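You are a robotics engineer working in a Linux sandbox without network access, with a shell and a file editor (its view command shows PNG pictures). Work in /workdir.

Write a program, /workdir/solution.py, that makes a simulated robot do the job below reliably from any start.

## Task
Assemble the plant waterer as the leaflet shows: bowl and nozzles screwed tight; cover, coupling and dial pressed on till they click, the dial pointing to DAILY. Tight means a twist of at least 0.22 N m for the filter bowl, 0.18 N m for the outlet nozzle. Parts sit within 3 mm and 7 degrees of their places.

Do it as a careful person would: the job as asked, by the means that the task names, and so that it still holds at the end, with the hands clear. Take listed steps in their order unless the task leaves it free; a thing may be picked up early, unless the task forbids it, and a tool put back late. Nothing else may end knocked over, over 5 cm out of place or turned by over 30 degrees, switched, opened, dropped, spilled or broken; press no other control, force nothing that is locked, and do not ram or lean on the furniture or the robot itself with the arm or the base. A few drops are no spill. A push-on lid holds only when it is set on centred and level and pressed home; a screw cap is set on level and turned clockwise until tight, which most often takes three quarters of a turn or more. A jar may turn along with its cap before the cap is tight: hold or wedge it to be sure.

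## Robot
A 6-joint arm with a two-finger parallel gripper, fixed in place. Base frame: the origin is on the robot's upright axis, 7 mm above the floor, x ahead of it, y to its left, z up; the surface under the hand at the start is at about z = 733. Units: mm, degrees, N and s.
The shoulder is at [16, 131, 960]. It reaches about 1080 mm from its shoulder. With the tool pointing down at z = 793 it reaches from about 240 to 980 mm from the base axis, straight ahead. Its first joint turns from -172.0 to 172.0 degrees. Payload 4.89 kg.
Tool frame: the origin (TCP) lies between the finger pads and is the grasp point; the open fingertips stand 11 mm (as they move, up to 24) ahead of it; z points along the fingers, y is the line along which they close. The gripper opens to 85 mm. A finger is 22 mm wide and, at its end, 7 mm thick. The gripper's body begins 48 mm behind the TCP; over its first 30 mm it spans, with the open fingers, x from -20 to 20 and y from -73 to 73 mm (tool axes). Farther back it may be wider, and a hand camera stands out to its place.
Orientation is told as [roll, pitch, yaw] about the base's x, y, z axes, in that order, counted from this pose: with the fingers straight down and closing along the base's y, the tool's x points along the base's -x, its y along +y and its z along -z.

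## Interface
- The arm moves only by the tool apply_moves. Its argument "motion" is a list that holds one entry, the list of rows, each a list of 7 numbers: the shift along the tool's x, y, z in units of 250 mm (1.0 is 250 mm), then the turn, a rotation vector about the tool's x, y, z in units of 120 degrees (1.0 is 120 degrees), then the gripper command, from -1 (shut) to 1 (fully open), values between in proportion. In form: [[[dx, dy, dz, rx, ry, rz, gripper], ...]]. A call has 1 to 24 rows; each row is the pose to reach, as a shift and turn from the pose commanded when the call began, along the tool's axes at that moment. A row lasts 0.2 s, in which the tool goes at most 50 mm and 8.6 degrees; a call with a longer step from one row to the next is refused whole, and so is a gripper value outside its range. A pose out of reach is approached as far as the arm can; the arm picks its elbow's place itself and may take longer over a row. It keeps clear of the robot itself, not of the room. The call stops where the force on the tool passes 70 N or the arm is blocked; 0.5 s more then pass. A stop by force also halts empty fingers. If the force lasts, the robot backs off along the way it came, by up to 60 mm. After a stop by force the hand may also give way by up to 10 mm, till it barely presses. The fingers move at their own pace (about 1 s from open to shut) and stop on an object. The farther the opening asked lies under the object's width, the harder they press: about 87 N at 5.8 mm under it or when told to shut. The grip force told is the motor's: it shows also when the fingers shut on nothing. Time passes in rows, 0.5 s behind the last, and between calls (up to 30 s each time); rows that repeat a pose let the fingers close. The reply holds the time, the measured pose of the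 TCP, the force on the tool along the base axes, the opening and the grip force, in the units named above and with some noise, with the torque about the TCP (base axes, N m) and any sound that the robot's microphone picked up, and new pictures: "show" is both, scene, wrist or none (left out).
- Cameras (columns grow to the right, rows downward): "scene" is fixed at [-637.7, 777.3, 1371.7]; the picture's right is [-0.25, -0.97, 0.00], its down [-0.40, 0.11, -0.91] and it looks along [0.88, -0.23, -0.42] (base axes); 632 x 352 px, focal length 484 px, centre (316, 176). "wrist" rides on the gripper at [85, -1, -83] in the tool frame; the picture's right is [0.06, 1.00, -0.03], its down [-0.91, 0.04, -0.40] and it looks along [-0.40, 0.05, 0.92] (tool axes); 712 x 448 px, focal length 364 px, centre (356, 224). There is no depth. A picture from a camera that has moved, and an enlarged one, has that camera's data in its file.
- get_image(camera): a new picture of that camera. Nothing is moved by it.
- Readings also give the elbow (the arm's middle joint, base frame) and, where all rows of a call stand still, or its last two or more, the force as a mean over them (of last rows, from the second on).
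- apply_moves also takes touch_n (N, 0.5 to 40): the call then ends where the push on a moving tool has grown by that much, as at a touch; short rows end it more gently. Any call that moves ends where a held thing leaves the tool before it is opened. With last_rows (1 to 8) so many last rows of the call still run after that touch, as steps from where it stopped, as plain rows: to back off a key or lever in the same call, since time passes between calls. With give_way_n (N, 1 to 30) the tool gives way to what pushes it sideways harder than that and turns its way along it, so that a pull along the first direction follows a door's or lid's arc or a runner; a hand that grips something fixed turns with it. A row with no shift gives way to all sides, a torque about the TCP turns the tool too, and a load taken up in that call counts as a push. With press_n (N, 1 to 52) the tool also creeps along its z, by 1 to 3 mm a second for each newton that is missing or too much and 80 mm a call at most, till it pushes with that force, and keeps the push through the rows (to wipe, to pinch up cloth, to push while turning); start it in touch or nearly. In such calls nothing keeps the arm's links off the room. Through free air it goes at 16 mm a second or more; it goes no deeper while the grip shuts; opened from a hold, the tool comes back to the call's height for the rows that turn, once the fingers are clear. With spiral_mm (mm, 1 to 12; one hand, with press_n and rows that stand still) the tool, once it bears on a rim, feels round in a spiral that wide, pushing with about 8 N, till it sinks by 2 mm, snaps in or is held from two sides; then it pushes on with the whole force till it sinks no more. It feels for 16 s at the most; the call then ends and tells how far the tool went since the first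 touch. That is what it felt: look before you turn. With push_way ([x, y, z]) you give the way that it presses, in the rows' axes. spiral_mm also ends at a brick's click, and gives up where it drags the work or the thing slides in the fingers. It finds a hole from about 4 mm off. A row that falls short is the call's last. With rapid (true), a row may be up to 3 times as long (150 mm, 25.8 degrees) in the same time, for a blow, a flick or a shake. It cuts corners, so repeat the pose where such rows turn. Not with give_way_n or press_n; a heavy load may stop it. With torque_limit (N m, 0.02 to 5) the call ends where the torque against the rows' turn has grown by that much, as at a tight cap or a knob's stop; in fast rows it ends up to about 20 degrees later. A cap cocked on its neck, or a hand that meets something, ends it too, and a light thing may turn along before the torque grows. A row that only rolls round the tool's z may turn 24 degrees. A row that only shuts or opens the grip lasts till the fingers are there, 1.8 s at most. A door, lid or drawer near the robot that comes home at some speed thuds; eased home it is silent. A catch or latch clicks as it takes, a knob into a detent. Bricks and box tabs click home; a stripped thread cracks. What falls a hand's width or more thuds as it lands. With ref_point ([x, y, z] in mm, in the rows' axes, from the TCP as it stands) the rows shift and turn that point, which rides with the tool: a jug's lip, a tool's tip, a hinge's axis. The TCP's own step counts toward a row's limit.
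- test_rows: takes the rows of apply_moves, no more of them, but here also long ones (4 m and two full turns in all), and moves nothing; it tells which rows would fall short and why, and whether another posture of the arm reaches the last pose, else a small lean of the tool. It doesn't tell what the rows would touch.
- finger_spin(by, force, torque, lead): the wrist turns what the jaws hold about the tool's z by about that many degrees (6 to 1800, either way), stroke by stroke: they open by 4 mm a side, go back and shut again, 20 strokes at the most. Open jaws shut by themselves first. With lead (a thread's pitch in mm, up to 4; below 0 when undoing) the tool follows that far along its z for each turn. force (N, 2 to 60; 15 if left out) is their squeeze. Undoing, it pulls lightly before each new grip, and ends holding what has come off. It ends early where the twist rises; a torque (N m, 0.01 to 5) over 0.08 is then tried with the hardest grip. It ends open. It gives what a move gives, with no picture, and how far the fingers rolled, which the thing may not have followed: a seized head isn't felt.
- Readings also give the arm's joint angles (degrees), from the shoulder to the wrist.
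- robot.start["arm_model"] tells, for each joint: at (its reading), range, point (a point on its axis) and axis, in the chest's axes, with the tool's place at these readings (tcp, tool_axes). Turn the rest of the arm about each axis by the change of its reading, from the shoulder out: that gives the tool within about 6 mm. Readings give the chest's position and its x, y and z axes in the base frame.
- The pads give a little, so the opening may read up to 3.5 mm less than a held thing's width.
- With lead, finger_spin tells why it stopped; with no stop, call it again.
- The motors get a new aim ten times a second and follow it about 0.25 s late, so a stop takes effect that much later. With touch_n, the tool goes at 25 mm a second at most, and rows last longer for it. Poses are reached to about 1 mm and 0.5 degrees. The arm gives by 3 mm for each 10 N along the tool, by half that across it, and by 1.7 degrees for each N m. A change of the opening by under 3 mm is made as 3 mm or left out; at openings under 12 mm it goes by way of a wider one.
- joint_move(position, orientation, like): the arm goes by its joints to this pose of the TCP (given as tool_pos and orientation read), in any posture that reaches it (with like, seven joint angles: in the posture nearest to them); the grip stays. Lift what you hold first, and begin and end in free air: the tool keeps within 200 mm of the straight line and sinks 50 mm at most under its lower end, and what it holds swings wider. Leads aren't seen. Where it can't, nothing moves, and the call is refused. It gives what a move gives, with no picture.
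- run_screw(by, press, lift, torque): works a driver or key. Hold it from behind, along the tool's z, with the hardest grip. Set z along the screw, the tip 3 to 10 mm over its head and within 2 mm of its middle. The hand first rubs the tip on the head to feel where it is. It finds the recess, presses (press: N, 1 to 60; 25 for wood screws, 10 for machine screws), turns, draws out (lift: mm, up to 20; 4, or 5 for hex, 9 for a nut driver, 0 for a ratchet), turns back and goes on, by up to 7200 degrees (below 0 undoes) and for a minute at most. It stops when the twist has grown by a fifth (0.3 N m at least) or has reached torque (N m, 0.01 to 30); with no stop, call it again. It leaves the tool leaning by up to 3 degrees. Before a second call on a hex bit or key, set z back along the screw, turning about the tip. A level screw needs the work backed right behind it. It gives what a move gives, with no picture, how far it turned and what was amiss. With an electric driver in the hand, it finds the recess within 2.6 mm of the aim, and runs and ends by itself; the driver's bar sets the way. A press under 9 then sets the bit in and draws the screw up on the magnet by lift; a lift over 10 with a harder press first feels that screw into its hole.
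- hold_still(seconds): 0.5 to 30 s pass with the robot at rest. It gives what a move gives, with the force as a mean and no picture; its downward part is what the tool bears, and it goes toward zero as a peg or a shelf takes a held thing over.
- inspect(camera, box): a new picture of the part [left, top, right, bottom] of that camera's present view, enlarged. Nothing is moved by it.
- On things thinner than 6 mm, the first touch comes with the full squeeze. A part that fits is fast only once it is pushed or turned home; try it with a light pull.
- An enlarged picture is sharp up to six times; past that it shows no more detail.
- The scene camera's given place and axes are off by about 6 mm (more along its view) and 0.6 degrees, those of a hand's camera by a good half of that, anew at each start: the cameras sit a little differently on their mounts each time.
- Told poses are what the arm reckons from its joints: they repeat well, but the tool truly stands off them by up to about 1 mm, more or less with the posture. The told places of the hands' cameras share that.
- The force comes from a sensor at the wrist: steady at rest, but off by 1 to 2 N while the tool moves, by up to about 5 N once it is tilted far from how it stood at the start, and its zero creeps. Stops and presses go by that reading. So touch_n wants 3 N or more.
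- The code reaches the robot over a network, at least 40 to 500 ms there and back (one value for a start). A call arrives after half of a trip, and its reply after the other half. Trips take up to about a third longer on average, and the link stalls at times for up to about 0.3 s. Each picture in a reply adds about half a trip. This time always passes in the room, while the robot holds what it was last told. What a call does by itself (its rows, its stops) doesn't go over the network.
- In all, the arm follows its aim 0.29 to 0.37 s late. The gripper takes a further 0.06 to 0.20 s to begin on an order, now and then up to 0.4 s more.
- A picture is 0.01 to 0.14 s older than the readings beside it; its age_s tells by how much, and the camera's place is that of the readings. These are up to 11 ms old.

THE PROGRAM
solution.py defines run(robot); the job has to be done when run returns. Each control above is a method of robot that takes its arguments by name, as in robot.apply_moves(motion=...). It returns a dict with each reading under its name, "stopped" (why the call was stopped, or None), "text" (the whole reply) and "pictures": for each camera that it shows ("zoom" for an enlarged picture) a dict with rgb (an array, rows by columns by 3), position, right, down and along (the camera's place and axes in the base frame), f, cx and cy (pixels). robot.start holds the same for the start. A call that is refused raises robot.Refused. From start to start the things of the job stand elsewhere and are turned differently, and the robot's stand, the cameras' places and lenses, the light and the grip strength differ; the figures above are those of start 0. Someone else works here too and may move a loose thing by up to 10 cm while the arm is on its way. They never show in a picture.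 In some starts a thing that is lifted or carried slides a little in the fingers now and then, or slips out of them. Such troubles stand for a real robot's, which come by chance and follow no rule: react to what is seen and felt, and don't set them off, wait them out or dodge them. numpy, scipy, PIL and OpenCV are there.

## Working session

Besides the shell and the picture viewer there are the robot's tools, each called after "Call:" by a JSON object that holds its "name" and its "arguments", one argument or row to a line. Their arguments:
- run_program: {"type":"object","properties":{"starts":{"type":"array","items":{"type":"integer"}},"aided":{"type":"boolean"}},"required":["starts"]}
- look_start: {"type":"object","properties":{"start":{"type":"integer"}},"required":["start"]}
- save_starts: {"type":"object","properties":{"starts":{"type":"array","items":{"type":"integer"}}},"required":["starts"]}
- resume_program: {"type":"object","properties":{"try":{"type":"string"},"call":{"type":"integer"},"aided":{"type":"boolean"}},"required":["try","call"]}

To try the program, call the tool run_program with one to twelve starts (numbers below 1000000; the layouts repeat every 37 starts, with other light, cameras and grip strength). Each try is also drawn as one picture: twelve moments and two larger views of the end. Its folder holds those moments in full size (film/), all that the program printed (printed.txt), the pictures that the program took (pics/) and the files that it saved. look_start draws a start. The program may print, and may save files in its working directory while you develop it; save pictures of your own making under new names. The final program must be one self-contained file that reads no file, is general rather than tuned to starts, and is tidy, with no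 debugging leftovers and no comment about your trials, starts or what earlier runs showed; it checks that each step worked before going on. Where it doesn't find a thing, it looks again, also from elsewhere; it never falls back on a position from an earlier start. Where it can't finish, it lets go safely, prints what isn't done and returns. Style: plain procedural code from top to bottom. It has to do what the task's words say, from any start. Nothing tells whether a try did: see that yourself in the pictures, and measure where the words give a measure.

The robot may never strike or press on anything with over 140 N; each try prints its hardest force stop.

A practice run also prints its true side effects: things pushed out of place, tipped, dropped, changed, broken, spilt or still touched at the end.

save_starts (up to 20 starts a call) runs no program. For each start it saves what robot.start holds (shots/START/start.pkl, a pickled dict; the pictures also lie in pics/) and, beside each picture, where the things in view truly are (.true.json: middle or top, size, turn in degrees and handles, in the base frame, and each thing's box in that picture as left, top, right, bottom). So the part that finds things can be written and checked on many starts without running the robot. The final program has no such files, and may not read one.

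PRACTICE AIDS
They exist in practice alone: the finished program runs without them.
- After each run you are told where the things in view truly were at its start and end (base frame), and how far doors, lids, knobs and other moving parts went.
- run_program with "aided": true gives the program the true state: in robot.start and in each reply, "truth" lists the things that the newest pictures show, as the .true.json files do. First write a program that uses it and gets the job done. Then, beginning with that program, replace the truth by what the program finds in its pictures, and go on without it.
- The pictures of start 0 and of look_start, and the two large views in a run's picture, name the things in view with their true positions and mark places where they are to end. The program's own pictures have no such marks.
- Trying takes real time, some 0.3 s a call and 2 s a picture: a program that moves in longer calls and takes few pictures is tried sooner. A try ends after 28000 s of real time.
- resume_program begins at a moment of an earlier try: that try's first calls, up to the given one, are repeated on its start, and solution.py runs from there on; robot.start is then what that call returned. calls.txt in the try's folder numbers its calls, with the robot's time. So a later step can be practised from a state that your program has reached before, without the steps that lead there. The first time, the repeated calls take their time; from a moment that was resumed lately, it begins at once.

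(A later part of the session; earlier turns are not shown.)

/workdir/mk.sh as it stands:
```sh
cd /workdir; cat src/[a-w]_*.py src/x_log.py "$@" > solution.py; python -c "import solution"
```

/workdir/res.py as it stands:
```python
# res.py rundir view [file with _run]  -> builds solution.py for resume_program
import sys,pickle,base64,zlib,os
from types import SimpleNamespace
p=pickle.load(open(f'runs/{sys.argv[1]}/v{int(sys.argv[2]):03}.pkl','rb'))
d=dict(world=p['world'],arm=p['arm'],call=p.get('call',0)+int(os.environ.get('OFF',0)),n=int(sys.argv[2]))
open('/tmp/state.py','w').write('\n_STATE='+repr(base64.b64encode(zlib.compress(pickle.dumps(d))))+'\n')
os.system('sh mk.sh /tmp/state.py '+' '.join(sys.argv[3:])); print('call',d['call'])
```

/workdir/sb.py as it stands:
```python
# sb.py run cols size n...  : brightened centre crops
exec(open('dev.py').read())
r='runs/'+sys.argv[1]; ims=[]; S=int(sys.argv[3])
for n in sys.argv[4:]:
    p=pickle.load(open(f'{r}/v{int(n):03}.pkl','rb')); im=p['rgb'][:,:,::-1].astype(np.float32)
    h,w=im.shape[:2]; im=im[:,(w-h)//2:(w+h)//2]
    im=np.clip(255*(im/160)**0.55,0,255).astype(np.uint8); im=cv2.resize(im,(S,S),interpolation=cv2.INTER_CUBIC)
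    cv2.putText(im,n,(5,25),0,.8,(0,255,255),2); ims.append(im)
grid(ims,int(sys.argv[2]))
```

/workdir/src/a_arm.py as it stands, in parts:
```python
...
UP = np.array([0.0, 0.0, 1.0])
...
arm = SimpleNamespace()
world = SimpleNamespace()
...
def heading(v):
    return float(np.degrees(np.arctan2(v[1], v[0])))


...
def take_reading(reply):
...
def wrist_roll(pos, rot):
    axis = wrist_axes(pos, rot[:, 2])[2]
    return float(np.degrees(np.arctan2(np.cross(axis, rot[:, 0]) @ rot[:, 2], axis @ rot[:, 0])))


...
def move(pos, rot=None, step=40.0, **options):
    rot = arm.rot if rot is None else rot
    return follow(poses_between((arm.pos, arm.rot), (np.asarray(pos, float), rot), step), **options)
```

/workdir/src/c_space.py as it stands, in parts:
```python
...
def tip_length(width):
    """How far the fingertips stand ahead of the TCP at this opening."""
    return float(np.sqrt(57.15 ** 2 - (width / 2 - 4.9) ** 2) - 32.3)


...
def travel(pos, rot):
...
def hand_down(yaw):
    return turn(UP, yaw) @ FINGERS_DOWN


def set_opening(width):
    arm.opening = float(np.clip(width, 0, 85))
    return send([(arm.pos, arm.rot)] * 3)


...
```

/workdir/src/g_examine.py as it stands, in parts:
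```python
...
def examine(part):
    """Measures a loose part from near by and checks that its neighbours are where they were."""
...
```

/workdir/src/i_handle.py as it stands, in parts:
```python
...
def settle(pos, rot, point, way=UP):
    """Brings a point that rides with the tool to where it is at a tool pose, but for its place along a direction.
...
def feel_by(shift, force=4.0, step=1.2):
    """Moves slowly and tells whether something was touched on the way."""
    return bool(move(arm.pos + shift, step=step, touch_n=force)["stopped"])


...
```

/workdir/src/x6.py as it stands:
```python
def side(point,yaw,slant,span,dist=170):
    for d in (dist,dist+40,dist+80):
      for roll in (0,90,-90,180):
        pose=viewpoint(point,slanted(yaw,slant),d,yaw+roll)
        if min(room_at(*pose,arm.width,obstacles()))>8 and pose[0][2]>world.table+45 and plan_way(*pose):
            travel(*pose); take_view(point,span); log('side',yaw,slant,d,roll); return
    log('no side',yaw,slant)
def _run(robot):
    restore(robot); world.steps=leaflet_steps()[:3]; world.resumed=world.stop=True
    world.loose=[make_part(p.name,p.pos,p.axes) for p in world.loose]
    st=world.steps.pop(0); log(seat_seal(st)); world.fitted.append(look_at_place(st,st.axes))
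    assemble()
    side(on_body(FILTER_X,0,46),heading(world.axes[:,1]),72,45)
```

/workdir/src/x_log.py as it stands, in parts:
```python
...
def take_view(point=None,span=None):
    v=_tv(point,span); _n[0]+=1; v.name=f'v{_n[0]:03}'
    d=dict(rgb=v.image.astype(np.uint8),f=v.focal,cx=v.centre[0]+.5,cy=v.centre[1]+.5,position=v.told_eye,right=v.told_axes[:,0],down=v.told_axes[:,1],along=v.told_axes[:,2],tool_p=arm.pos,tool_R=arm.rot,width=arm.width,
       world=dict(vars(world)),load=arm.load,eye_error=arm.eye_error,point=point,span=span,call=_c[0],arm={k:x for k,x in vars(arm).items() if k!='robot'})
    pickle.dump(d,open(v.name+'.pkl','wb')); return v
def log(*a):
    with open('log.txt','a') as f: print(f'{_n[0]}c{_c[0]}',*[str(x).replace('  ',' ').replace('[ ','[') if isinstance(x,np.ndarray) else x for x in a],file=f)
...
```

Call:
{"name": "run_program", "arguments": {
  "starts": [0,1,2,3,4,5,6,7,8,9,10,11]
}}

```text
start 0: the program ran to its end; ended at 538 s after 208 calls; force stops 0; side effects: none; picture: runs/018_start0/film.png
truly, at the start (base frame, mm): filter seal middle [412.0, 618.0, 754.0], turned -49.0 degrees; filter screen middle [948.0, 225.0, 758.0], turned 31.0 degrees; timer battery middle [293.0, 435.0, 758.0], turned 11.0 degrees; timer battery middle [347.0, 700.0, 764.0], turned -49.0 degrees; blue dripper middle [508.0, 395.0, 743.0], turned -148.0 degrees; red dripper middle [548.0, 693.0, 743.0], turned 65.0 degrees; yellow dripper middle [633.0, 476.0, 743.0], turned -7.0 degrees; white dripper middle [517.0, 778.0, 743.0], turned -15.0 degrees; filter bowl middle [886.0, 282.0, 754.0], turned -28.0 degrees; battery cover middle [788.0, 350.0, 751.0], turned -53.0 degrees; timer dial middle [842.0, 54.0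, 742.0], turned 101.0 degrees; hose coupling middle [188.0, 722.0, 748.0], turned 5.0 degrees; outlet nozzle middle [649.0, 542.0, 746.0], turned -61.0 degrees; outlet nozzle middle [917.0, 119.0, 746.0], turned 136.0 degrees; outlet nozzle middle [696.0, 419.0, 746.0], turned -58.0 degrees; outlet nozzle middle [520.0, 269.0, 746.0], turned 114.0 degrees
truly, at the end (base frame, mm): filter seal middle [407.0, 625.0, 754.0], turned -50.0 degrees; filter screen middle [948.0, 225.0, 758.0], turned 31.0 degrees; timer battery middle [293.0, 435.0, 758.0], turned 11.0 degrees; timer battery middle [345.0, 703.0, 764.0], turned -49.0 degrees; blue dripper middle [508.0, 395.0, 743.0], turned -148.0 degrees; red dripper middle [548.0, 693.0, 743.0], turned 65.0 degrees; white dripper middle [517.0, 778.0, 743.0], turned -15.0 degrees; filter bowl middle [886.0, 282.0, 754.0], turned -28.0 degrees; battery cover middle [788.0, 350.0, 751.0], turned -53.0 degrees; timer dial middle [842.0, 54.0, 742.0], turned 101.0 degrees; hose coupling middle [188.0, 722.0, 748.0], turned 5.0 degrees; outlet nozzle middle [649.0, 542.0, 746.0], turned -61.0 degrees; outlet nozzle middle [917.0, 119.0, 746.0], turned 136.0 degrees; outlet nozzle middle [696.0, 419.0, 746.0], turned -58.0 degrees; outlet nozzle middle [520.0, 269.0, 746.0], turned 114.0 degrees; parts block middle [358.0, 636.0, 746.0], turned -49.0 degrees
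Setback: the fingers have missed the seal
Setback: the fingers have missed the seal
Setback: the fingers can't get at the seal
Setback: the fingers can't get at the seal
Not fitted: seal, screen, bowl, battery, battery, cover, blue dripper, red dripper, yellow dripper, white dripper, nozzle, nozzle, nozzle, nozzle, dial, coupling

start 1: the program ran to its end; ended at 739 s after 243 calls; force stops 0; side effects: none; picture: runs/018_start1/film.png
truly, at the start (base frame, mm): filter seal middle [157.0, 675.0, 759.0], turned 91.0 degrees; filter screen middle [559.0, 285.0, 762.0], turned 140.0 degrees; timer battery middle [167.0, 830.0, 763.0], turned 154.0 degrees; timer battery middle [130.0, 771.0, 768.0], turned -62.0 degrees; blue dripper middle [266.0, 445.0, 749.0], turned 98.0 degrees; red dripper middle [122.0, 490.0, 749.0], turned 75.0 degrees; yellow dripper middle [84.0, 528.0, 749.0], turned -137.0 degrees; white dripper middle [262.0, 751.0, 749.0], turned 74.0 degrees; filter bowl middle [185.0, 537.0, 759.0], turned -16.0 degrees; battery cover middle [461.0, 259.0, 756.0], turned -168.0 degrees; timer dial middle [580.0, 135.0, 747.0], turned -42.0 degrees; hose coupling middle [424.0, 621.0, 753.0], turned -162.0 degrees; outlet nozzle middle [376.0, 752.0, 751.0], turned -93.0 degrees; outlet nozzle middle [700.0, 391.0, 751.0], turned -9.0 degrees; outlet nozzle middle [540.0, 568.0, 751.0], turned 113.0 degrees; outlet nozzle middle [772.0, 327.0, 751.0], turned 34.0 degrees
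truly, at the end (base frame, mm): filter seal middle [156.0, 679.0, 759.0], turned 91.0 degrees; filter screen middle [559.0, 285.0, 762.0], turned 140.0 degrees; timer battery middle [167.0, 830.0, 763.0], turned 154.0 degrees; timer battery middle [130.0, 772.0, 768.0], turned -62.0 degrees; blue dripper middle [266.0, 445.0, 749.0], turned 98.0 degrees; red dripper middle [122.0, 490.0, 749.0], turned 75.0 degrees; yellow dripper middle [84.0, 528.0, 749.0], turned -137.0 degrees; filter bowl middle [185.0, 537.0, 759.0], turned -16.0 degrees; battery cover middle [461.0, 259.0, 756.0], turned -168.0 degrees; timer dial middle [580.0, 135.0, 747.0], turned -42.0 degrees; hose coupling middle [424.0, 621.0, 753.0], turned -162.0 degrees; outlet nozzle middle [376.0, 752.0, 751.0], turned -93.0 degrees; outlet nozzle middle [700.0, 391.0, 751.0], turned -9.0 degrees; outlet nozzle middle [540.0, 568.0, 751.0], turned 113.0 degrees; outlet nozzle middle [772.0, 327.0, 751.0], turned 34.0 degrees; parts block middle [116.0, 708.0, 751.0], turned -72.0 degrees
Setback: the fingers have missed the seal
Setback: the fingers can't get at the seal
Setback: the fingers can't get at the seal
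Setback: the fingers can't get at the seal
Not fitted: seal, screen, bowl, battery, battery, cover, blue dripper, red dripper, yellow dripper, white dripper, nozzle, nozzle, nozzle, nozzle, dial, coupling

start 2: the program ran to its end; ended at 284 s after 155 calls; force stops 0; side effects: none; picture: runs/018_start2/film.png
truly, at the start (base frame, mm): filter seal middle [494.0, 675.0, 756.0], turned 84.0 degrees; filter screen middle [669.0, -1.0, 759.0], turned 180.0 degrees; timer battery middle [317.0, 837.0, 760.0], turned -91.0 degrees; timer battery middle [511.0, 778.0, 766.0], turned 40.0 degrees; blue dripper middle [385.0, 496.0, 745.0], turned -146.0 degrees; red dripper middle [397.0, 483.0, 745.0], turned -146.0 degrees; yellow dripper middle [231.0, 496.0, 745.0], turned 160.0 degrees; white dripper middle [576.0, 535.0, 745.0], turned 49.0 degrees; filter bowl middle [450.0, 395.0, 756.0], turned -52.0 degrees; battery cover middle [648.0, 409.0, 753.0], turned 137.0 degrees; timer dial middle [605.0, 456.0, 744.0], turned -153.0 degrees; hose coupling middle [884.0, 67.0, 750.0], turned 66.0 degrees; outlet nozzle middle [494.0, 321.0, 748.0], turned 148.0 degrees; outlet nozzle middle [827.0, 358.0, 748.0], turned -171.0 degrees; outlet nozzle middle [601.0, 669.0, 748.0], turned 70.0 degrees; outlet nozzle middle [865.0, 248.0, 748.0], turned 74.0 degrees
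truly, at the end (base frame, mm): filter seal middle [496.0, 684.0, 755.0], turned 83.0 degrees; filter screen middle [669.0, -1.0, 759.0], turned 180.0 degrees; timer battery middle [317.0, 837.0, 760.0], turned -91.0 degrees; timer battery middle [511.0, 779.0, 766.0], turned 40.0 degrees; blue dripper middle [385.0, 496.0, 745.0], turned -146.0 degrees; red dripper middle [397.0, 483.0, 745.0], turned -146.0 degrees; yellow dripper middle [231.0, 496.0, 745.0], turned 160.0 degrees; white dripper middle [576.0, 535.0, 745.0], turned 49.0 degrees; filter bowl middle [450.0, 395.0, 756.0], turned -52.0 degrees; battery cover middle [648.0, 409.0, 753.0], turned 137.0 degrees; timer dial middle [605.0, 456.0, 744.0], turned -153.0 degrees; hose coupling middle [884.0, 67.0, 750.0], turned 66.0 degrees; outlet nozzle middle [494.0, 321.0, 748.0], turned 148.0 degrees; outlet nozzle middle [827.0, 358.0, 748.0], turned -171.0 degrees; outlet nozzle middle [601.0, 669.0, 748.0], turned 70.0 degrees; outlet nozzle middle [865.0, 248.0, 748.0], turned 74.0 degrees
Setback: the fingers have missed the seal
Setback: the seal is not to be seen
Setback: the seal is not to be seen
Setback: the seal is not to be seen
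Not fitted: seal, screen, bowl, battery, battery, cover, blue dripper, red dripper, yellow dripper, white dripper, nozzle, nozzle, nozzle, nozzle, dial, coupling

start 3: the program ran to its end; ended at 464 s after 208 calls; force stops 0; side effects: none; picture: runs/018_start3/film.png
truly, at the start (base frame, mm): filter seal middle [384.0, 751.0, 759.0], turned 139.0 degrees; filter screen middle [528.0, 273.0, 762.0], turned -164.0 degrees; timer battery middle [329.0, 509.0, 762.0], turned -130.0 degrees; timer battery middle [306.0, 817.0, 768.0], turned 100.0 degrees; blue dripper middle [543.0, 880.0, 748.0], turned 136.0 degrees; red dripper middle [513.0, 790.0, 748.0], turned -24.0 degrees; yellow dripper middle [494.0, 401.0, 748.0], turned 14.0 degrees; white dripper middle [528.0, 666.0, 748.0], turned -119.0 degrees; filter bowl middle [673.0, 175.0, 758.0], turned -85.0 degrees; battery cover middle [624.0, 609.0, 756.0], turned -120.0 degrees; timer dial middle [893.0, 161.0, 747.0], turned -38.0 degrees; hose coupling middle [217.0, 649.0, 752.0], turned -106.0 degrees; outlet nozzle middle [684.0, 577.0, 751.0], turned -106.0 degrees; outlet nozzle middle [630.0, 849.0, 751.0], turned 45.0 degrees; outlet nozzle middle [729.0, 477.0, 751.0], turned -40.0 degrees; outlet nozzle middle [840.0, 195.0, 751.0], turned 111.0 degrees
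truly, at the end (base frame, mm): filter seal middle [373.0, 757.0, 756.0], turned 153.0 degrees; filter screen middle [528.0, 273.0, 762.0], turned -164.0 degrees; timer battery middle [329.0, 509.0, 762.0], turned -130.0 degrees; timer battery middle [306.0, 817.0, 768.0], turned 99.0 degrees; blue dripper middle [543.0, 880.0, 748.0], turned 136.0 degrees; red dripper middle [513.0, 790.0, 748.0], turned -24.0 degrees; yellow dripper middle [494.0, 401.0, 748.0], turned 14.0 degrees; white dripper middle [528.0, 666.0, 748.0], turned -119.0 degrees; filter bowl middle [673.0, 175.0, 758.0], turned -85.0 degrees; battery cover middle [624.0, 609.0, 756.0], turned -120.0 degrees; timer dial middle [893.0, 161.0, 747.0], turned -38.0 degrees; hose coupling middle [217.0, 649.0, 752.0], turned -106.0 degrees; outlet nozzle middle [684.0, 577.0, 751.0], turned -106.0 degrees; outlet nozzle middle [630.0, 849.0, 751.0], turned 45.0 degrees; outlet nozzle middle [729.0, 477.0, 751.0], turned -40.0 degrees; outlet nozzle middle [840.0, 195.0, 751.0], turned 111.0 degrees
Setback: the fingers have missed the seal
Setback: the seal is not where it was
Setback: the fingers have missed the seal
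Setback: the fingers can't get at the seal
Not fitted: seal, screen, bowl, battery, battery, cover, blue dripper, red dripper, yellow dripper, white dripper, nozzle, nozzle, nozzle, nozzle, dial, coupling

start 4: the program ran to its end; ended at 535 s after 193 calls; force stops 0; side effects: none; picture: runs/018_start4/film.png
truly, at the start (base frame, mm): filter seal middle [358.0, 712.0, 763.0], turned -41.0 degrees; filter screen middle [857.0, 30.0, 767.0], turned 162.0 degrees; timer battery middle [241.0, 650.0, 767.0], turned 33.0 degrees; timer battery middle [303.0, 795.0, 772.0], turned -131.0 degrees; blue dripper middle [143.0, 640.0, 753.0], turned 89.0 degrees; red dripper middle [317.0, 510.0, 753.0], turned 84.0 degrees; yellow dripper middle [379.0, 413.0, 753.0], turned -19.0 degrees; white dripper middle [224.0, 682.0, 753.0], turned -99.0 degrees; filter bowl middle [408.0, 78.0, 763.0], turned 38.0 degrees; battery cover middle [668.0, 409.0, 761.0], turned -178.0 degrees; timer dial middle [742.0, 421.0, 752.0], turned -59.0 degrees; hose coupling middle [616.0, 487.0, 757.0], turned -100.0 degrees; outlet nozzle middle [559.0, 582.0, 755.0], turned 10.0 degrees; outlet nozzle middle [484.0, 543.0, 755.0], turned -128.0 degrees; outlet nozzle middle [511.0, 156.0, 755.0], turned 79.0 degrees; outlet nozzle middle [827.0, 199.0, 755.0], turned 51.0 degrees
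truly, at the end (base frame, mm): filter seal middle [362.0, 727.0, 760.0], turned -50.0 degrees; filter screen middle [857.0, 30.0, 767.0], turned 162.0 degrees; timer battery middle [241.0, 650.0, 767.0], turned 33.0 degrees; timer battery middle [301.0, 797.0, 772.0], turned -131.0 degrees; blue dripper middle [143.0, 640.0, 753.0], turned 89.0 degrees; red dripper middle [317.0, 510.0, 753.0], turned 84.0 degrees; yellow dripper middle [379.0, 413.0, 753.0], turned -19.0 degrees; white dripper middle [224.0, 682.0, 753.0], turned -99.0 degrees; filter bowl middle [408.0, 78.0, 763.0], turned 38.0 degrees; battery cover middle [668.0, 409.0, 761.0], turned -178.0 degrees; timer dial middle [742.0, 421.0, 752.0], turned -59.0 degrees; hose coupling middle [616.0, 487.0, 757.0], turned -100.0 degrees; outlet nozzle middle [559.0, 582.0, 755.0], turned 10.0 degrees; outlet nozzle middle [484.0, 543.0, 755.0], turned -128.0 degrees; outlet nozzle middle [511.0, 156.0, 755.0], turned 79.0 degrees; outlet nozzle middle [827.0, 199.0, 755.0], turned 51.0 degrees
Setback: the fingers have missed the seal
Setback: the fingers can't get at the seal
Setback: the fingers have missed the seal
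Setback: the seal is not to be seen
Not fitted: seal, screen, bowl, battery, battery, cover, blue dripper, red dripper, yellow dripper, white dripper, nozzle, nozzle, nozzle, nozzle, dial, coupling

start 5: the program ran to its end; ended at 2549 s after 1015 calls; force stops 0; side effects: none; picture: runs/018_start5/film.png
truly, at the start (base frame, mm): filter seal middle [437.0, 801.0, 757.0], turned -60.0 degrees; filter screen middle [769.0, 201.0, 760.0], turned -178.0 degrees; timer battery middle [303.0, 703.0, 760.0], turned -51.0 degrees; timer battery middle [390.0, 894.0, 766.0], turned -60.0 degrees; blue dripper middle [630.0, 831.0, 746.0], turned -45.0 degrees; red dripper middle [474.0, 705.0, 746.0], turned 146.0 degrees; yellow dripper middle [403.0, 566.0, 746.0], turned 24.0 degrees; white dripper middle [523.0, 739.0, 746.0], turned -131.0 degrees; filter bowl middle [581.0, 251.0, 756.0], turned -77.0 degrees; battery cover middle [477.0, 391.0, 754.0], turned 62.0 degrees; timer dial middle [701.0, 519.0, 744.0], turned -155.0 degrees; hose coupling middle [524.0, 850.0, 750.0], turned 65.0 degrees; outlet nozzle middle [644.0, 687.0, 748.0], turned 109.0 degrees; outlet nozzle middle [567.0, 787.0, 748.0], turned 60.0 degrees; outlet nozzle middle [631.0, 615.0, 748.0], turned -104.0 degrees; outlet nozzle middle [728.0, 420.0, 748.0], turned -51.0 degrees
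truly, at the end (base frame, mm): filter seal middle [476.0, 621.0, 775.0], turned -140.0 degrees; filter bowl middle [475.0, 620.0, 811.0], turned -10.0 degrees; battery cover middle [523.0, 565.0, 808.0], turned -49.0 degrees; timer dial middle [560.0, 522.0, 783.0], turned -50.0 degrees; hose coupling middle [437.0, 665.0, 802.0], turned 3.0 degrees; outlet nozzle middle [658.0, 407.0, 795.0], turned 177.0 degrees; outlet nozzle middle [592.0, 483.0, 795.0], turned -117.0 degrees; outlet nozzle middle [625.0, 445.0, 795.0], turned -94.0 degrees; outlet nozzle middle [691.0, 368.0, 795.0], turned 62.0 degrees; parts block middle [389.0, 826.0, 748.0], turned -60.0 degrees
Setback: the nozzle is not where it was
Setback: the arm was stopped on its way: stopped in row 3: the held thing left the tool; the commanded pose is now the measured one
The waterer is assembled.

start 6: the program ran to its end; ended at 550 s after 251 calls; force stops 0; side effects: none; picture: runs/018_start6/film.png
truly, at the start (base frame, mm): filter seal middle [196.0, 768.0, 770.0], turned -13.0 degrees; filter screen middle [513.0, 520.0, 773.0], turned -89.0 degrees; timer battery middle [202.0, 536.0, 774.0], turned 106.0 degrees; timer battery middle [97.0, 795.0, 779.0], turned -13.0 degrees; blue dripper middle [285.0, 775.0, 759.0], turned -29.0 degrees; red dripper middle [238.0, 582.0, 759.0], turned 158.0 degrees; yellow dripper middle [438.0, 726.0, 759.0], turned -95.0 degrees; white dripper middle [383.0, 659.0, 759.0], turned -84.0 degrees; filter bowl middle [433.0, 265.0, 770.0], turned 170.0 degrees; battery cover middle [553.0, 192.0, 767.0], turned -118.0 degrees; timer dial middle [621.0, 501.0, 758.0], turned -51.0 degrees; hose coupling middle [286.0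, 462.0, 764.0], turned 130.0 degrees; outlet nozzle middle [449.0, 543.0, 762.0], turned 169.0 degrees; outlet nozzle middle [523.0, 691.0, 762.0], turned -95.0 degrees; outlet nozzle middle [634.0, 225.0, 762.0], turned 64.0 degrees; outlet nozzle middle [676.0, 526.0, 762.0], turned 135.0 degrees
truly, at the end (base frame, mm): filter seal middle [177.0, 759.0, 766.0], turned -12.0 degrees; filter screen middle [513.0, 520.0, 773.0], turned -89.0 degrees; timer battery middle [202.0, 536.0, 774.0], turned 106.0 degrees; timer battery middle [97.0, 793.0, 779.0], turned -15.0 degrees; blue dripper middle [99.0, 588.0, 759.0], turned 35.0 degrees; red dripper middle [238.0, 582.0, 759.0], turned 158.0 degrees; yellow dripper middle [438.0, 726.0, 759.0], turned -95.0 degrees; white dripper middle [383.0, 659.0, 759.0], turned -84.0 degrees; filter bowl middle [433.0, 265.0, 770.0], turned 170.0 degrees; battery cover middle [553.0, 192.0, 767.0], turned -118.0 degrees; timer dial middle [621.0, 501.0, 758.0], turned -51.0 degrees; hose coupling middle [286.0, 462.0, 764.0], turned 130.0 degrees; outlet nozzle middle [449.0, 543.0, 762.0], turned 169.0 degrees; outlet nozzle middle [523.0, 691.0, 762.0], turned -95.0 degrees; outlet nozzle middle [634.0, 225.0, 762.0], turned 64.0 degrees; outlet nozzle middle [676.0, 526.0, 762.0], turned 135.0 degrees
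Setback: the fingers have missed the seal
Setback: the fingers have missed the seal
Setback: the fingers have missed the seal
Setback: the fingers can't get at the seal
Not fitted: seal, screen, bowl, battery, battery, cover, blue dripper, red dripper, yellow dripper, white dripper, nozzle, nozzle, nozzle, nozzle, dial, coupling

start 7: the program ran to its end; ended at 2249 s after 922 calls; force stops 0; side effects: none; picture: runs/018_start7/film.png
truly, at the start (base frame, mm): filter seal middle [210.0, 598.0, 758.0], turned -38.0 degrees; filter screen middle [551.0, 319.0, 761.0], turned 177.0 degrees; timer battery middle [395.0, 658.0, 761.0], turned -50.0 degrees; timer battery middle [135.0, 663.0, 767.0], turned -38.0 degrees; blue dripper middle [386.0, 727.0, 748.0], turned -47.0 degrees; red dripper middle [259.0, 877.0, 748.0], turned 28.0 degrees; yellow dripper middle [444.0, 646.0, 748.0], turned 138.0 degrees; white dripper middle [247.0, 451.0, 748.0], turned 123.0 degrees; filter bowl middle [825.0, 164.0, 758.0], turned -162.0 degrees; battery cover middle [878.0, 350.0, 755.0], turned 121.0 degrees; timer dial middle [804.0, 365.0, 746.0], turned 158.0 degrees; hose coupling middle [665.0, 469.0, 752.0], turned 112.0 degrees; outlet nozzle middle [459.0, 411.0, 750.0], turned -77.0 degrees; outlet nozzle middle [577.0, 556.0, 750.0], turned 94.0 degrees; outlet nozzle middle [507.0, 593.0, 750.0], turned -60.0 degrees; outlet nozzle middle [728.0, 401.0, 750.0], turned -66.0 degrees
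truly, at the end (base frame, mm): filter seal middle [404.0, 546.0, 776.0], turned -132.0 degrees; filter bowl middle [404.0, 546.0, 809.0], turned 29.0 degrees; battery cover middle [457.0, 501.0, 807.0], turned -40.0 degrees; timer dial middle [498.0, 467.0, 785.0], turned -43.0 degrees; hose coupling middle [665.0, 469.0, 752.0], turned 112.0 degrees; outlet nozzle middle [645.0, 342.0, 794.0], turned 117.0 degrees; outlet nozzle middle [534.0, 436.0, 794.0], turned 138.0 degrees; outlet nozzle middle [571.0, 405.0, 794.0], turned -55.0 degrees; outlet nozzle middle [608.0, 373.0, 794.0], turned 131.0 degrees; parts block middle [158.0, 603.0, 750.0], turned -38.0 degrees; leaflet middle [844.0, 657.0, 874.0], turned -38.0 degrees
Setback: the dial does not sit right
Setback: the dial does not sit right
Setback: the dial does not sit right
Setback: the dial does not sit right
Not fitted: dial, coupling

start 8: the program ran to its end; ended at 773 s after 245 calls; force stops 0; side effects: none; picture: runs/018_start8/film.png
truly, at the start (base frame, mm): filter seal middle [365.0, 801.0, 758.0], turned -31.0 degrees; filter screen middle [753.0, 230.0, 762.0], turned 75.0 degrees; timer battery middle [531.0, 754.0, 762.0], turned 7.0 degrees; timer battery middle [280.0, 859.0, 767.0], turned -149.0 degrees; blue dripper middle [389.0, 909.0, 748.0], turned -30.0 degrees; red dripper middle [171.0, 796.0, 748.0], turned -91.0 degrees; yellow dripper middle [366.0, 460.0, 748.0], turned -30.0 degrees; white dripper middle [290.0, 612.0, 748.0], turned -153.0 degrees; filter bowl middle [719.0, 332.0, 758.0], turned 162.0 degrees; battery cover middle [541.0, 604.0, 756.0], turned -133.0 degrees; timer dial middle [724.0, 559.0, 747.0], turned 139.0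 degrees; hose coupling middle [432.0, 432.0, 752.0], turned 125.0 degrees; outlet nozzle middle [216.0, 544.0, 750.0], turned -145.0 degrees; outlet nozzle middle [611.0, 323.0, 750.0], turned -98.0 degrees; outlet nozzle middle [461.0, 615.0, 750.0], turned -11.0 degrees; outlet nozzle middle [552.0, 249.0, 750.0], turned 156.0 degrees
truly, at the end (base frame, mm): filter seal middle [365.0, 801.0, 758.0], turned -31.0 degrees; filter screen middle [753.0, 230.0, 762.0], turned 75.0 degrees; timer battery middle [531.0, 754.0, 762.0], turned 7.0 degrees; timer battery middle [280.0, 859.0, 767.0], turned -149.0 degrees; blue dripper middle [128.0, 634.0, 748.0], turned 37.0 degrees; red dripper middle [171.0, 796.0, 748.0], turned -91.0 degrees; yellow dripper middle [366.0, 460.0, 748.0], turned -30.0 degrees; white dripper middle [290.0, 612.0, 748.0], turned -153.0 degrees; filter bowl middle [719.0, 332.0, 758.0], turned 162.0 degrees; battery cover middle [541.0, 604.0, 756.0], turned -133.0 degrees; timer dial middle [724.0, 559.0, 747.0], turned 139.0 degrees; hose coupling middle [432.0, 432.0, 752.0], turned 125.0 degrees; outlet nozzle middle [216.0, 544.0, 750.0], turned -145.0 degrees; outlet nozzle middle [611.0, 323.0, 750.0], turned -98.0 degrees; outlet nozzle middle [461.0, 615.0, 750.0], turned -11.0 degrees; outlet nozzle middle [552.0, 249.0, 750.0], turned 156.0 degrees
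Setback: the fingers can't get at the seal
Setback: the fingers can't get at the seal
Setback: the fingers can't get at the seal
Setback: the fingers can't get at the seal
Not fitted: seal, screen, bowl, battery, battery, cover, blue dripper, red dripper, yellow dripper, white dripper, nozzle, nozzle, nozzle, nozzle, dial, coupling

start 9: the program ran to its end; ended at 2358 s after 869 calls; force stops 0; side effects: none; picture: runs/018_start9/film.png
truly, at the start (base frame, mm): filter seal middle [388.0, 529.0, 756.0], turned -76.0 degrees; filter screen middle [778.0, 383.0, 759.0], turned 88.0 degrees; timer battery middle [367.0, 821.0, 760.0], turned -61.0 degrees; timer battery middle [340.0, 623.0, 766.0], turned 167.0 degrees; blue dripper middle [492.0, 653.0, 745.0], turned -2.0 degrees; red dripper middle [606.0, 552.0, 745.0], turned -163.0 degrees; yellow dripper middle [548.0, 682.0, 745.0], turned -47.0 degrees; white dripper middle [387.0, 771.0, 745.0], turned -87.0 degrees; filter bowl middle [990.0, 226.0, 755.0], turned -110.0 degrees; battery cover middle [944.0, 40.0, 753.0], turned 166.0 degrees; timer dial middle [646.0, 117.0, 743.0], turned 161.0 degrees; hose coupling middle [820.0, 466.0, 749.0], turned -34.0 degrees; outlet nozzle middle [716.0, 608.0, 747.0], turned 89.0 degrees; outlet nozzle middle [741.0, 542.0, 747.0], turned -150.0 degrees; outlet nozzle middle [551.0, 422.0, 748.0], turned 170.0 degrees; outlet nozzle middle [808.0, 56.0, 747.0], turned -27.0 degrees
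truly, at the end (base frame, mm): filter seal middle [572.0, 492.0, 775.0], turned -140.0 degrees; filter bowl middle [571.0, 492.0, 811.0], turned -157.0 degrees; battery cover middle [619.0, 434.0, 809.0], turned -50.0 degrees; timer dial middle [656.0, 390.0, 783.0], turned -51.0 degrees; hose coupling middle [533.0, 538.0, 802.0], turned -125.0 degrees; outlet nozzle middle [722.0, 310.0, 795.0], turned -105.0 degrees; outlet nozzle middle [755.0, 271.0, 795.0], turned 87.0 degrees; outlet nozzle middle [788.0, 231.0, 795.0], turned 36.0 degrees; outlet nozzle middle [689.0, 350.0, 795.0], turned 23.0 degrees; parts block middle [347.0, 566.0, 747.0], turned -75.0 degrees
Setback: the arm was stopped on its way: stopped in row 16: the held thing left the tool; the commanded pose is now the measured one
The waterer is assembled.

start 10: the program ran to its end; ended at 527 s after 204 calls; force stops 0; side effects: none; picture: runs/018_start10/film.png
truly, at the start (base frame, mm): filter seal middle [299.0, 713.0, 750.0], turned -40.0 degrees; filter screen middle [792.0, 364.0, 753.0], turned 40.0 degrees; timer battery middle [199.0, 461.0, 754.0], turned -109.0 degrees; timer battery middle [226.0, 780.0, 759.0], turned -40.0 degrees; blue dripper middle [457.0, 592.0, 740.0], turned 109.0 degrees; red dripper middle [242.0, 576.0, 740.0], turned -153.0 degrees; yellow dripper middle [391.0, 318.0, 740.0], turned -137.0 degrees; white dripper middle [294.0, 848.0, 740.0], turned -20.0 degrees; filter bowl middle [794.0, 134.0, 750.0], turned -121.0 degrees; battery cover middle [636.0, -66.0, 747.0], turned -154.0 degrees; hose coupling middle [631.0, 440.0, 744.0], turned -110.0 degrees; outlet nozzle middle [512.0, 190.0, 742.0], turned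 160.0 degrees; outlet nozzle middle [922.0, 326.0, 742.0], turned 111.0 degrees; outlet nozzle middle [564.0, 496.0, 742.0], turned 172.0 degrees; outlet nozzle middle [570.0, 151.0, 742.0], turned -3.0 degrees; parts block middle [248.0, 719.0, 742.0], turned -40.0 degrees
truly, at the end (base frame, mm): filter seal middle [296.0, 716.0, 750.0], turned -40.0 degrees; filter screen middle [792.0, 364.0, 753.0], turned 40.0 degrees; timer battery middle [199.0, 461.0, 754.0], turned -109.0 degrees; timer battery middle [226.0, 780.0, 759.0], turned -40.0 degrees; blue dripper middle [457.0, 592.0, 740.0], turned 109.0 degrees; red dripper middle [242.0, 576.0, 740.0], turned -153.0 degrees; yellow dripper middle [391.0, 318.0, 740.0], turned -137.0 degrees; white dripper middle [294.0, 848.0, 740.0], turned -20.0 degrees; filter bowl middle [794.0, 134.0, 750.0], turned -121.0 degrees; battery cover middle [636.0, -66.0, 747.0], turned -154.0 degrees; hose coupling middle [631.0, 440.0, 744.0], turned -110.0 degrees; outlet nozzle middle [512.0, 190.0, 742.0], turned 160.0 degrees; outlet nozzle middle [922.0, 326.0, 742.0], turned 111.0 degrees; outlet nozzle middle [564.0, 496.0, 742.0], turned 172.0 degrees; outlet nozzle middle [570.0, 151.0, 742.0], turned -3.0 degrees; parts block middle [248.0, 720.0, 742.0], turned -40.0 degrees
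Setback: the fingers have missed the seal
Setback: the fingers can't get at the seal
Setback: the fingers can't get at the seal
Setback: the fingers can't get at the seal
Not fitted: seal, screen, bowl, battery, battery, cover, blue dripper, red dripper, yellow dripper, white dripper, nozzle, nozzle, nozzle, nozzle, dial, coupling

start 11: the program ran to its end; ended at 1060 s after 519 calls; force stops 0; side effects: none; picture: runs/018_start11/film.png
truly, at the start (base frame, mm): filter seal middle [232.0, 735.0, 755.0], turned 128.0 degrees; filter screen middle [642.0, 235.0, 759.0], turned 97.0 degrees; timer battery middle [454.0, 513.0, 759.0], turned 1.0 degrees; timer battery middle [177.0, 818.0, 764.0], turned 19.0 degrees; blue dripper middle [171.0, 496.0, 745.0], turned 66.0 degrees; red dripper middle [358.0, 760.0, 745.0], turned -84.0 degrees; yellow dripper middle [196.0, 564.0, 745.0], turned 158.0 degrees; white dripper middle [165.0, 621.0, 745.0], turned 22.0 degrees; filter bowl middle [776.0, 170.0, 755.0], turned -100.0 degrees; battery cover middle [801.0, 448.0, 752.0], turned 169.0 degrees; timer dial middle [566.0, 211.0, 744.0], turned 75.0 degrees; hose coupling middle [553.0, 642.0, 749.0], turned 106.0 degrees; outlet nozzle middle [368.0, 344.0, 747.0], turned -90.0 degrees; outlet nozzle middle [700.0, 470.0, 747.0], turned 115.0 degrees; outlet nozzle middle [729.0, 265.0, 747.0], turned -90.0 degrees; outlet nozzle middle [896.0, 254.0, 747.0], turned 137.0 degrees
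truly, at the end (base frame, mm): filter seal middle [56.0, 468.0, 755.0], turned 0.0 degrees; filter screen middle [642.0, 235.0, 759.0], turned 97.0 degrees; timer battery middle [454.0, 513.0, 759.0], turned 1.0 degrees; timer battery middle [175.0, 821.0, 764.0], turned 19.0 degrees; blue dripper middle [171.0, 496.0, 745.0], turned 66.0 degrees; red dripper middle [358.0, 760.0, 745.0], turned -84.0 degrees; yellow dripper middle [196.0, 564.0, 745.0], turned 158.0 degrees; white dripper middle [165.0, 621.0, 745.0], turned 22.0 degrees; filter bowl middle [776.0, 170.0, 755.0], turned -100.0 degrees; battery cover middle [801.0, 448.0, 752.0], turned 169.0 degrees; timer dial middle [566.0, 211.0, 744.0], turned 75.0 degrees; hose coupling middle [553.0, 642.0, 749.0], turned 106.0 degrees; outlet nozzle middle [368.0, 344.0, 747.0], turned -90.0 degrees; outlet nozzle middle [700.0, 470.0, 747.0], turned 115.0 degrees; outlet nozzle middle [729.0, 265.0, 747.0], turned -90.0 degrees; outlet nozzle middle [896.0, 254.0, 747.0], turned 137.0 degrees
Setback: the fingers have missed the seal
Setback: the seal could not be turned the right way up
Setback: the seal could not be turned the right way up
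Setback: the seal could not be turned the right way up
Not fitted: seal, screen, bowl, battery, battery, cover, blue dripper, red dripper, yellow dripper, white dripper, nozzle, nozzle, nozzle, nozzle, dial, coupling
```

```bash
cd /workdir; for i in 0 1 2 3 4 5 6 7 8 9 10 11; do echo "-- $i"; sed -n 1,4p runs/018_start$i/log.txt | cut -c1-120; done; sed -n 5,30p runs/018_start11/log.txt | cut -c1-120
```

```text
-- 0
27c62 survey 17 of 17
31c70 examine seal m0.82 sh0.92 [0.1 -0.8 0.7] z 18.8 tilt 0
32c74 pick lean0 hold4 low1.0 play15 c11.6+2.1+0.0 roll0 pre [0.3 0.1 -0.0] sh0.87
32c76   grip w-6.3 f0 err [-0.5 0.2 -0.2] F [-0.8 -0.7 5.0] s0.3
-- 1
27c60 survey 17 of 17
31c68 examine seal m0.77 sh0.94 [0.7 0.3 0.4] z 18.0 tilt 0
32c72 pick lean0 hold4 low1.0 play14 c12.0+10.5+0.0 roll0 pre [0.5 0.1 0.0] sh0.89
32c74   grip w-5.7 f0 err [0.3 0.1 -0.1] F [-0.9 -3.0 7.8] s0.2
-- 2
27c61 survey 17 of 17
31c69 examine seal m0.85 sh0.94 [-0.1 0.3 0.7] z 18.8 tilt 0
32c73 pick lean0 hold4 low1.0 play15 c11.7+1.4+0.0 roll-0 pre [0.2 0.1 -0.0] sh0.93
32c75   grip w-6.2 f0 err [-0.1 0.1 0.2] F [-2.0 -1.4 5.9] s0.2
-- 3
27c62 survey 17 of 17
31c70 examine seal m0.85 sh0.96 [-0.0 0.6 0.8] z 18.2 tilt 0
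32c74 pick lean0 hold4 low1.0 play14 c12.0+2.9+0.0 roll0 pre [0.1 0.2 -0.0] sh0.92
32c77   grip w-6.1 f0 err [-0.4 -0.5 -0.0] F [0.0 -0.6 -0.2] s0.2
-- 4
27c60 survey 17 of 17
31c68 examine seal m0.80 sh0.90 [0.6 0.1 0.6] z 17.8 tilt 0
32c72 pick lean0 hold4 low1.0 play14 c12.2+1.4+0.0 roll-0 pre [-0.1 -0.1 -0.0] sh0.91
32c78   grip w-6.6 f0 err [-0.7 -0.4 0.3] F [-0.1 -1.5 3.5] s0.6
-- 5
27c61 survey 17 of 17
31c69 examine seal m0.85 sh0.95 [0.4 0.2 0.8] z 18.7 tilt 0
32c73 pick lean0 hold4 low1.0 play15 c11.7+1.5+0.0 roll0 pre [-0.1 -0.0 -0.0] sh0.91
32c77   grip w-0.3 f38 err [0.2 0.2 0.4] F [0.3 -0.4 3.1] s0.2
-- 6
27c61 survey 17 of 17
31c69 examine seal m0.83 sh0.91 [0.7 -0.0 0.7] z 18.5 tilt 0
32c73 pick lean0 hold4 low1.0 play15 c11.8+2.1+0.0 roll0 pre [0.2 -0.0 -0.0] sh0.84
32c76   grip w-5.9 f0 err [0.5 0.3 -0.8] F [-0.2 -0.2 5.7] s0.2
-- 7
28c63 survey 17 of 17
32c71 examine seal m0.82 sh0.92 [-0.1 -0.3 0.3] z 17.5 tilt 0
33c75 pick lean0 hold4 low1.0 play14 c12.3+3.7+0.0 roll0 pre [-0.1 -0.2 -0.0] sh0.87
33c77   grip w-0.3 f15 err [0.6 -0.4 0.5] F [0.6 -0.2 3.3] s0.1
-- 8
27c61 survey 17 of 17
31c69 examine seal m0.78 sh0.91 [-0.7 -0.8 0.6] z 17.8 tilt 0
35c77 examine battery m0.72 sh0.95 [-0.4 -0.8 -1.2] z 4.5 tilt 180
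39c85 examine blue dripper m0.83 sh0.97 [-0.7 -0.9 0.1] z 0.1 tilt 0
-- 9
28c62 survey 17 of 17
32c70 examine seal m0.82 sh0.89 [0.5 0.2 0.1] z 18.5 tilt 0
33c74 pick lean0 hold4 low1.1 play15 c11.5+1.3+0.0 roll0 pre [0.1 0.0 0.0] sh0.87
33c76   grip w0.1 f29 err [-0.4 0.2 0.2] F [-0.8 0.3 3.0] s0.2
-- 10
27c61 survey 17 of 17
31c69 examine seal m0.82 sh0.93 [-0.1 0.7 0.5] z 17.7 tilt 0
32c73 pick lean0 hold4 low1.0 play14 c12.2+2.7+0.0 roll-0 pre [0.1 0.3 -0.0] sh0.94
32c75   grip w-6.3 f1 err [0.7 -0.0 0.1] F [-0.3 -1.5 6.6] s0.3
-- 11
27c58 survey 17 of 17
31c66 examine seal m0.77 sh0.90 [-0.3 -0.9 0.5] z 17.8 tilt 0
32c70 pick lean0 hold4 low1.0 play14 c12.2+2.1+0.0 roll-0 pre [0.1 0.0 -0.0] sh0.88
32c73   grip w-6.7 f0 err [0.6 -0.0 -0.4] F [0.8 -0.9 4.6] s0.3
32c75 SETBACK the fingers have missed the seal
42c100 survey 17 of 17
46c108 examine seal m0.78 sh0.90 [0.1 -0.2 0.5] z 17.9 tilt 0
47c113 pick lean50 hold5 low-10.1 play12 c11.2+14.2+0.1 roll-0 pre [0.1 -0.1 0.0] sh0.77
47c116   grip w-0.8 f42 err [0.3 -0.2 0.0] F [0.2 -0.5 -0.4] s0.4
48c122   down [0.3 0.2 -0.7]
52c132 examine seal m0.76 sh0.92 [0.2 0.5 0.3] z -0.2 tilt 90
53c137 pick lean90 hold5 low-13.0 play14 c9.5+0.0+0.0 roll-0 pre [0.2 0.2 0.0] sh0.94
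53c140   grip w-0.8 f46 err [-0.3 0.1 0.2] F [-0.5 -0.6 2.3] s0.4
54c146   down [-0.2 -0.0 -1.1]
58c156 examine seal m0.75 sh0.93 [-5.0 0.2 0.8] z -0.1 tilt 90
59c161 pick lean90 hold5 low-13.0 play14 c9.5+0.0+0.0 roll-0 pre [-0.1 -0.1 0.0] sh0.96
59c166   grip w-0.8 f48 err [-0.1 0.2 -0.1] F [-0.5 -0.9 4.4] s0.2
60c172   down [0.5 0.3 -1.4]
64c182 examine seal m0.77 sh0.95 [-3.4 -0.1 0.9] z -0.3 tilt 90
65c187 pick lean90 hold5 low-13.0 play14 c9.5+0.0+0.0 roll-0 pre [0.1 -0.1 0.0] sh0.97
65c190   grip w-0.8 f48 err [-0.4 -0.1 -0.1] F [-0.1 -1.2 5.8] s0.1
66c196   down [-0.3 0.5 -1.2]
70c206 examine seal m0.74 sh0.94 [-5.1 -0.4 1.0] z 0.1 tilt 90
71c211 pick lean90 hold5 low-13.0 play14 c9.5+0.0+0.0 roll0 pre [-0.0 -0.4 0.0] sh0.94
71c214   grip w-0.8 f48 err [0.7 -0.5 -0.6] F [-0.1 -1.2 5.8] s0.4
72c220   down [-0.1 0.0 -1.0]
72c222 SETBACK the seal could not be turned the right way up
82c249 survey 17 of 17
86c257 examine seal m0.73 sh0.93 [0.7 -0.7 0.9] z 0.1 tilt 90
87c261 pick lean90 hold5 low-13.0 play14 c9.5+0.0+0.0 roll-0 pre [-0.2 0.1 0.0] sh0.98
```

```bash
cd /workdir && python - <<'E'
s=open('src/x6.py').read()
s=s[:s.index('    st=world.steps.pop')]+'''    seal=[p for p in world.loose if p.name=='seal'][0]; rack=[p for p in world.loose if p.name=='rack'][0]
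    seal=examine(seal)
    rot=min((hand_down(heading(rack.axes[:,0])+f) for f in (90,-90)),key=lambda r:abs(wrist_roll(seal.pos,r)))
    w=42*world.scale; pos=seal.pos+UP*(tip_length(w)-5)
    set_opening(w+10); travel(pos+40*UP,rot); settle(pos,rot,UP*22); log(feel_by(-40*UP,step=2.5))
    for sq in (4,8,12,16,20):
        set_opening(w-sq); set_opening(w-sq); a=(round(w-arm.width,1),arm.grip,arm.force); take_view(seal.centre,70)
        r=move(pos+4*UP,step=2); log(sq,*a,'|',round(w-arm.width,1),arm.grip,r['stopped']); take_view(seal.centre,70)
        r=move(pos,step=2)
    set_opening(w+8); set_opening(w-10); r=move(pos+40*UP,step=6); log(round(w-arm.width,1),arm.grip,r['stopped']); take_view(seal.centre+20*UP,90)
    take_reading(robot.hold_still(seconds=10)); take_view(seal.centre+20*UP,90)
'''
open('src/x6.py','w').write(s)
E
python res.py 018_start2 27 src/x6.py
```

```text
call 61
```

Call:
{"name": "resume_program", "arguments": {
  "try": "018_start2",
  "call": 61
}}

```text
start 2: the program crashed; ended at 85 s after 1 calls; force stops 0; side effects: none; picture: runs/019_start2/film.png
truly, at the start (base frame, mm): filter seal middle [494.0, 675.0, 756.0], turned 84.0 degrees; filter screen middle [669.0, -1.0, 759.0], turned 180.0 degrees; timer battery middle [317.0, 837.0, 760.0], turned -91.0 degrees; timer battery middle [511.0, 778.0, 766.0], turned 40.0 degrees; blue dripper middle [385.0, 496.0, 745.0], turned -146.0 degrees; red dripper middle [397.0, 483.0, 745.0], turned -146.0 degrees; yellow dripper middle [231.0, 496.0, 745.0], turned 160.0 degrees; white dripper middle [576.0, 535.0, 745.0], turned 49.0 degrees; filter bowl middle [450.0, 395.0, 756.0], turned -52.0 degrees; battery cover middle [648.0, 409.0, 753.0],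 turned 137.0 degrees; timer dial middle [605.0, 456.0, 744.0], turned -153.0 degrees; hose coupling middle [884.0, 67.0, 750.0], turned 66.0 degrees; outlet nozzle middle [494.0, 321.0, 748.0], turned 148.0 degrees; outlet nozzle middle [827.0, 358.0, 748.0], turned -171.0 degrees; outlet nozzle middle [601.0, 669.0, 748.0], turned 70.0 degrees; outlet nozzle middle [865.0, 248.0, 748.0], turned 74.0 degrees
truly, at the end (base frame, mm): filter seal middle [494.0, 675.0, 756.0], turned 84.0 degrees; filter screen middle [669.0, -1.0, 759.0], turned 180.0 degrees; timer battery middle [317.0, 837.0, 760.0], turned -91.0 degrees; timer battery middle [511.0, 778.0, 766.0], turned 40.0 degrees; blue dripper middle [385.0, 496.0, 745.0], turned -146.0 degrees; red dripper middle [397.0, 483.0, 745.0], turned -146.0 degrees; yellow dripper middle [231.0, 496.0, 745.0], turned 160.0 degrees; white dripper middle [576.0, 535.0, 745.0], turned 49.0 degrees; filter bowl middle [450.0, 395.0, 756.0], turned -52.0 degrees; battery cover middle [648.0, 409.0, 753.0], turned 137.0 degrees; timer dial middle [605.0, 456.0, 744.0], turned -153.0 degrees; hose coupling middle [884.0, 67.0, 750.0], turned 66.0 degrees; outlet nozzle middle [494.0, 321.0, 748.0], turned 148.0 degrees; outlet nozzle middle [827.0, 358.0, 748.0], turned -171.0 degrees; outlet nozzle middle [601.0, 669.0, 748.0], turned 70.0 degrees; outlet nozzle middle [865.0, 248.0, 748.0], turned 74.0 degrees
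Traceback (most recent call last):
  File "solution.py", line 1716, in run
    t=time.time(); _run(_Proxy(robot)); log('END wall',round(time.time()-t),'cpu',round(time.process_time()))
                   ~~~~^^^^^^^^^^^^^^^
  File "solution.py", line 1733, in _run
    seal=[p for p in world.loose if p.name=='seal'][0]; rack=[p for p in world.loose if p.name=='rack'][0]
         ~~~~~~~~~~~~~~~~~~~~~~~~~~~~~~~~~~~~~~~~~~^^^
IndexError: list index out of range
```

```bash
cd /workdir && sed -i '/seal=examine(seal)/d' src/x6.py && python - <<'E'
s=open('res.py').read()
s=s.replace("d=dict(world=p['world'],","w=pickle.load(open(f'runs/{sys.argv[1]}/v{int(os.environ.get(\"W\",sys.argv[2])):03}.pkl','rb'))\nd=dict(world=w['world'],")
open('res.py','w').write(s)
E
W=32 python res.py 018_start2 31 src/x6.py
```

```text
call 69
```

Call:
{"name": "resume_program", "arguments": {
  "try": "018_start2",
  "call": 69
}}

```text
start 2: the program ran to its end; ended at 174 s after 42 calls; force stops 0; side effects: drip seal is still touched; picture: runs/020_start2/film.png
truly, at the start (base frame, mm): filter seal middle [494.0, 675.0, 756.0], turned 84.0 degrees; filter screen middle [669.0, -1.0, 759.0], turned 180.0 degrees; timer battery middle [317.0, 837.0, 760.0], turned -91.0 degrees; timer battery middle [511.0, 778.0, 766.0], turned 40.0 degrees; blue dripper middle [385.0, 496.0, 745.0], turned -146.0 degrees; red dripper middle [397.0, 483.0, 745.0], turned -146.0 degrees; yellow dripper middle [231.0, 496.0, 745.0], turned 160.0 degrees; white dripper middle [576.0, 535.0, 745.0], turned 49.0 degrees; filter bowl middle [450.0, 395.0, 756.0], turned -52.0 degrees; battery cover middle [648.0, 409.0, 753.0], turned 137.0 degrees; timer dial middle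 [605.0, 456.0, 744.0], turned -153.0 degrees; hose coupling middle [884.0, 67.0, 750.0], turned 66.0 degrees; outlet nozzle middle [494.0, 321.0, 748.0], turned 148.0 degrees; outlet nozzle middle [827.0, 358.0, 748.0], turned -171.0 degrees; outlet nozzle middle [601.0, 669.0, 748.0], turned 70.0 degrees; outlet nozzle middle [865.0, 248.0, 748.0], turned 74.0 degrees
truly, at the end (base frame, mm): filter seal middle [495.0, 674.0, 794.0], turned 84.0 degrees; filter screen middle [669.0, -1.0, 759.0], turned 180.0 degrees; timer battery middle [317.0, 837.0, 760.0], turned -91.0 degrees; timer battery middle [511.0, 778.0, 766.0], turned 40.0 degrees; blue dripper middle [385.0, 496.0, 745.0], turned -146.0 degrees; red dripper middle [397.0, 483.0, 745.0], turned -146.0 degrees; yellow dripper middle [231.0, 496.0, 745.0], turned 160.0 degrees; white dripper middle [576.0, 535.0, 745.0], turned 49.0 degrees; filter bowl middle [450.0, 395.0, 756.0], turned -52.0 degrees; battery cover middle [648.0, 409.0, 753.0], turned 137.0 degrees; timer dial middle [605.0, 456.0, 744.0], turned -153.0 degrees; hose coupling middle [884.0, 67.0, 750.0], turned 66.0 degrees; outlet nozzle middle [494.0, 321.0, 748.0], turned 148.0 degrees; outlet nozzle middle [827.0, 358.0, 748.0], turned -171.0 degrees; outlet nozzle middle [601.0, 669.0, 748.0], turned 70.0 degrees; outlet nozzle middle [865.0, 248.0, 748.0], turned 74.0 degrees
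```

```bash
cd /workdir && cat runs/020_start2/log.txt; python sb.py 020_start2 4 300 32 33 34 35 36 37 38 39 40 41 42 43
```

```text
31c75 False
32c79 4 3.0 1.3 [-0.7 -0.1 0.5] | 3.0 1.1 None
34c85 8 7.5 3.2 [-0.7 -0.2 -0.3] | 7.5 3.4 None
36c91 12 10.7 6.1 [-1.0 0.8 0.7] | 11.0 6.2 None
38c97 16 13.9 9.4 [-0.9 -0.5 0.9] | 13.9 10.4 None
40c103 20 16.1 17.3 [-0.6 0.4 2.8] | 16.1 17.0 None
41c108 9.1 3.9 None
43c111 END wall 45 cpu 1
```

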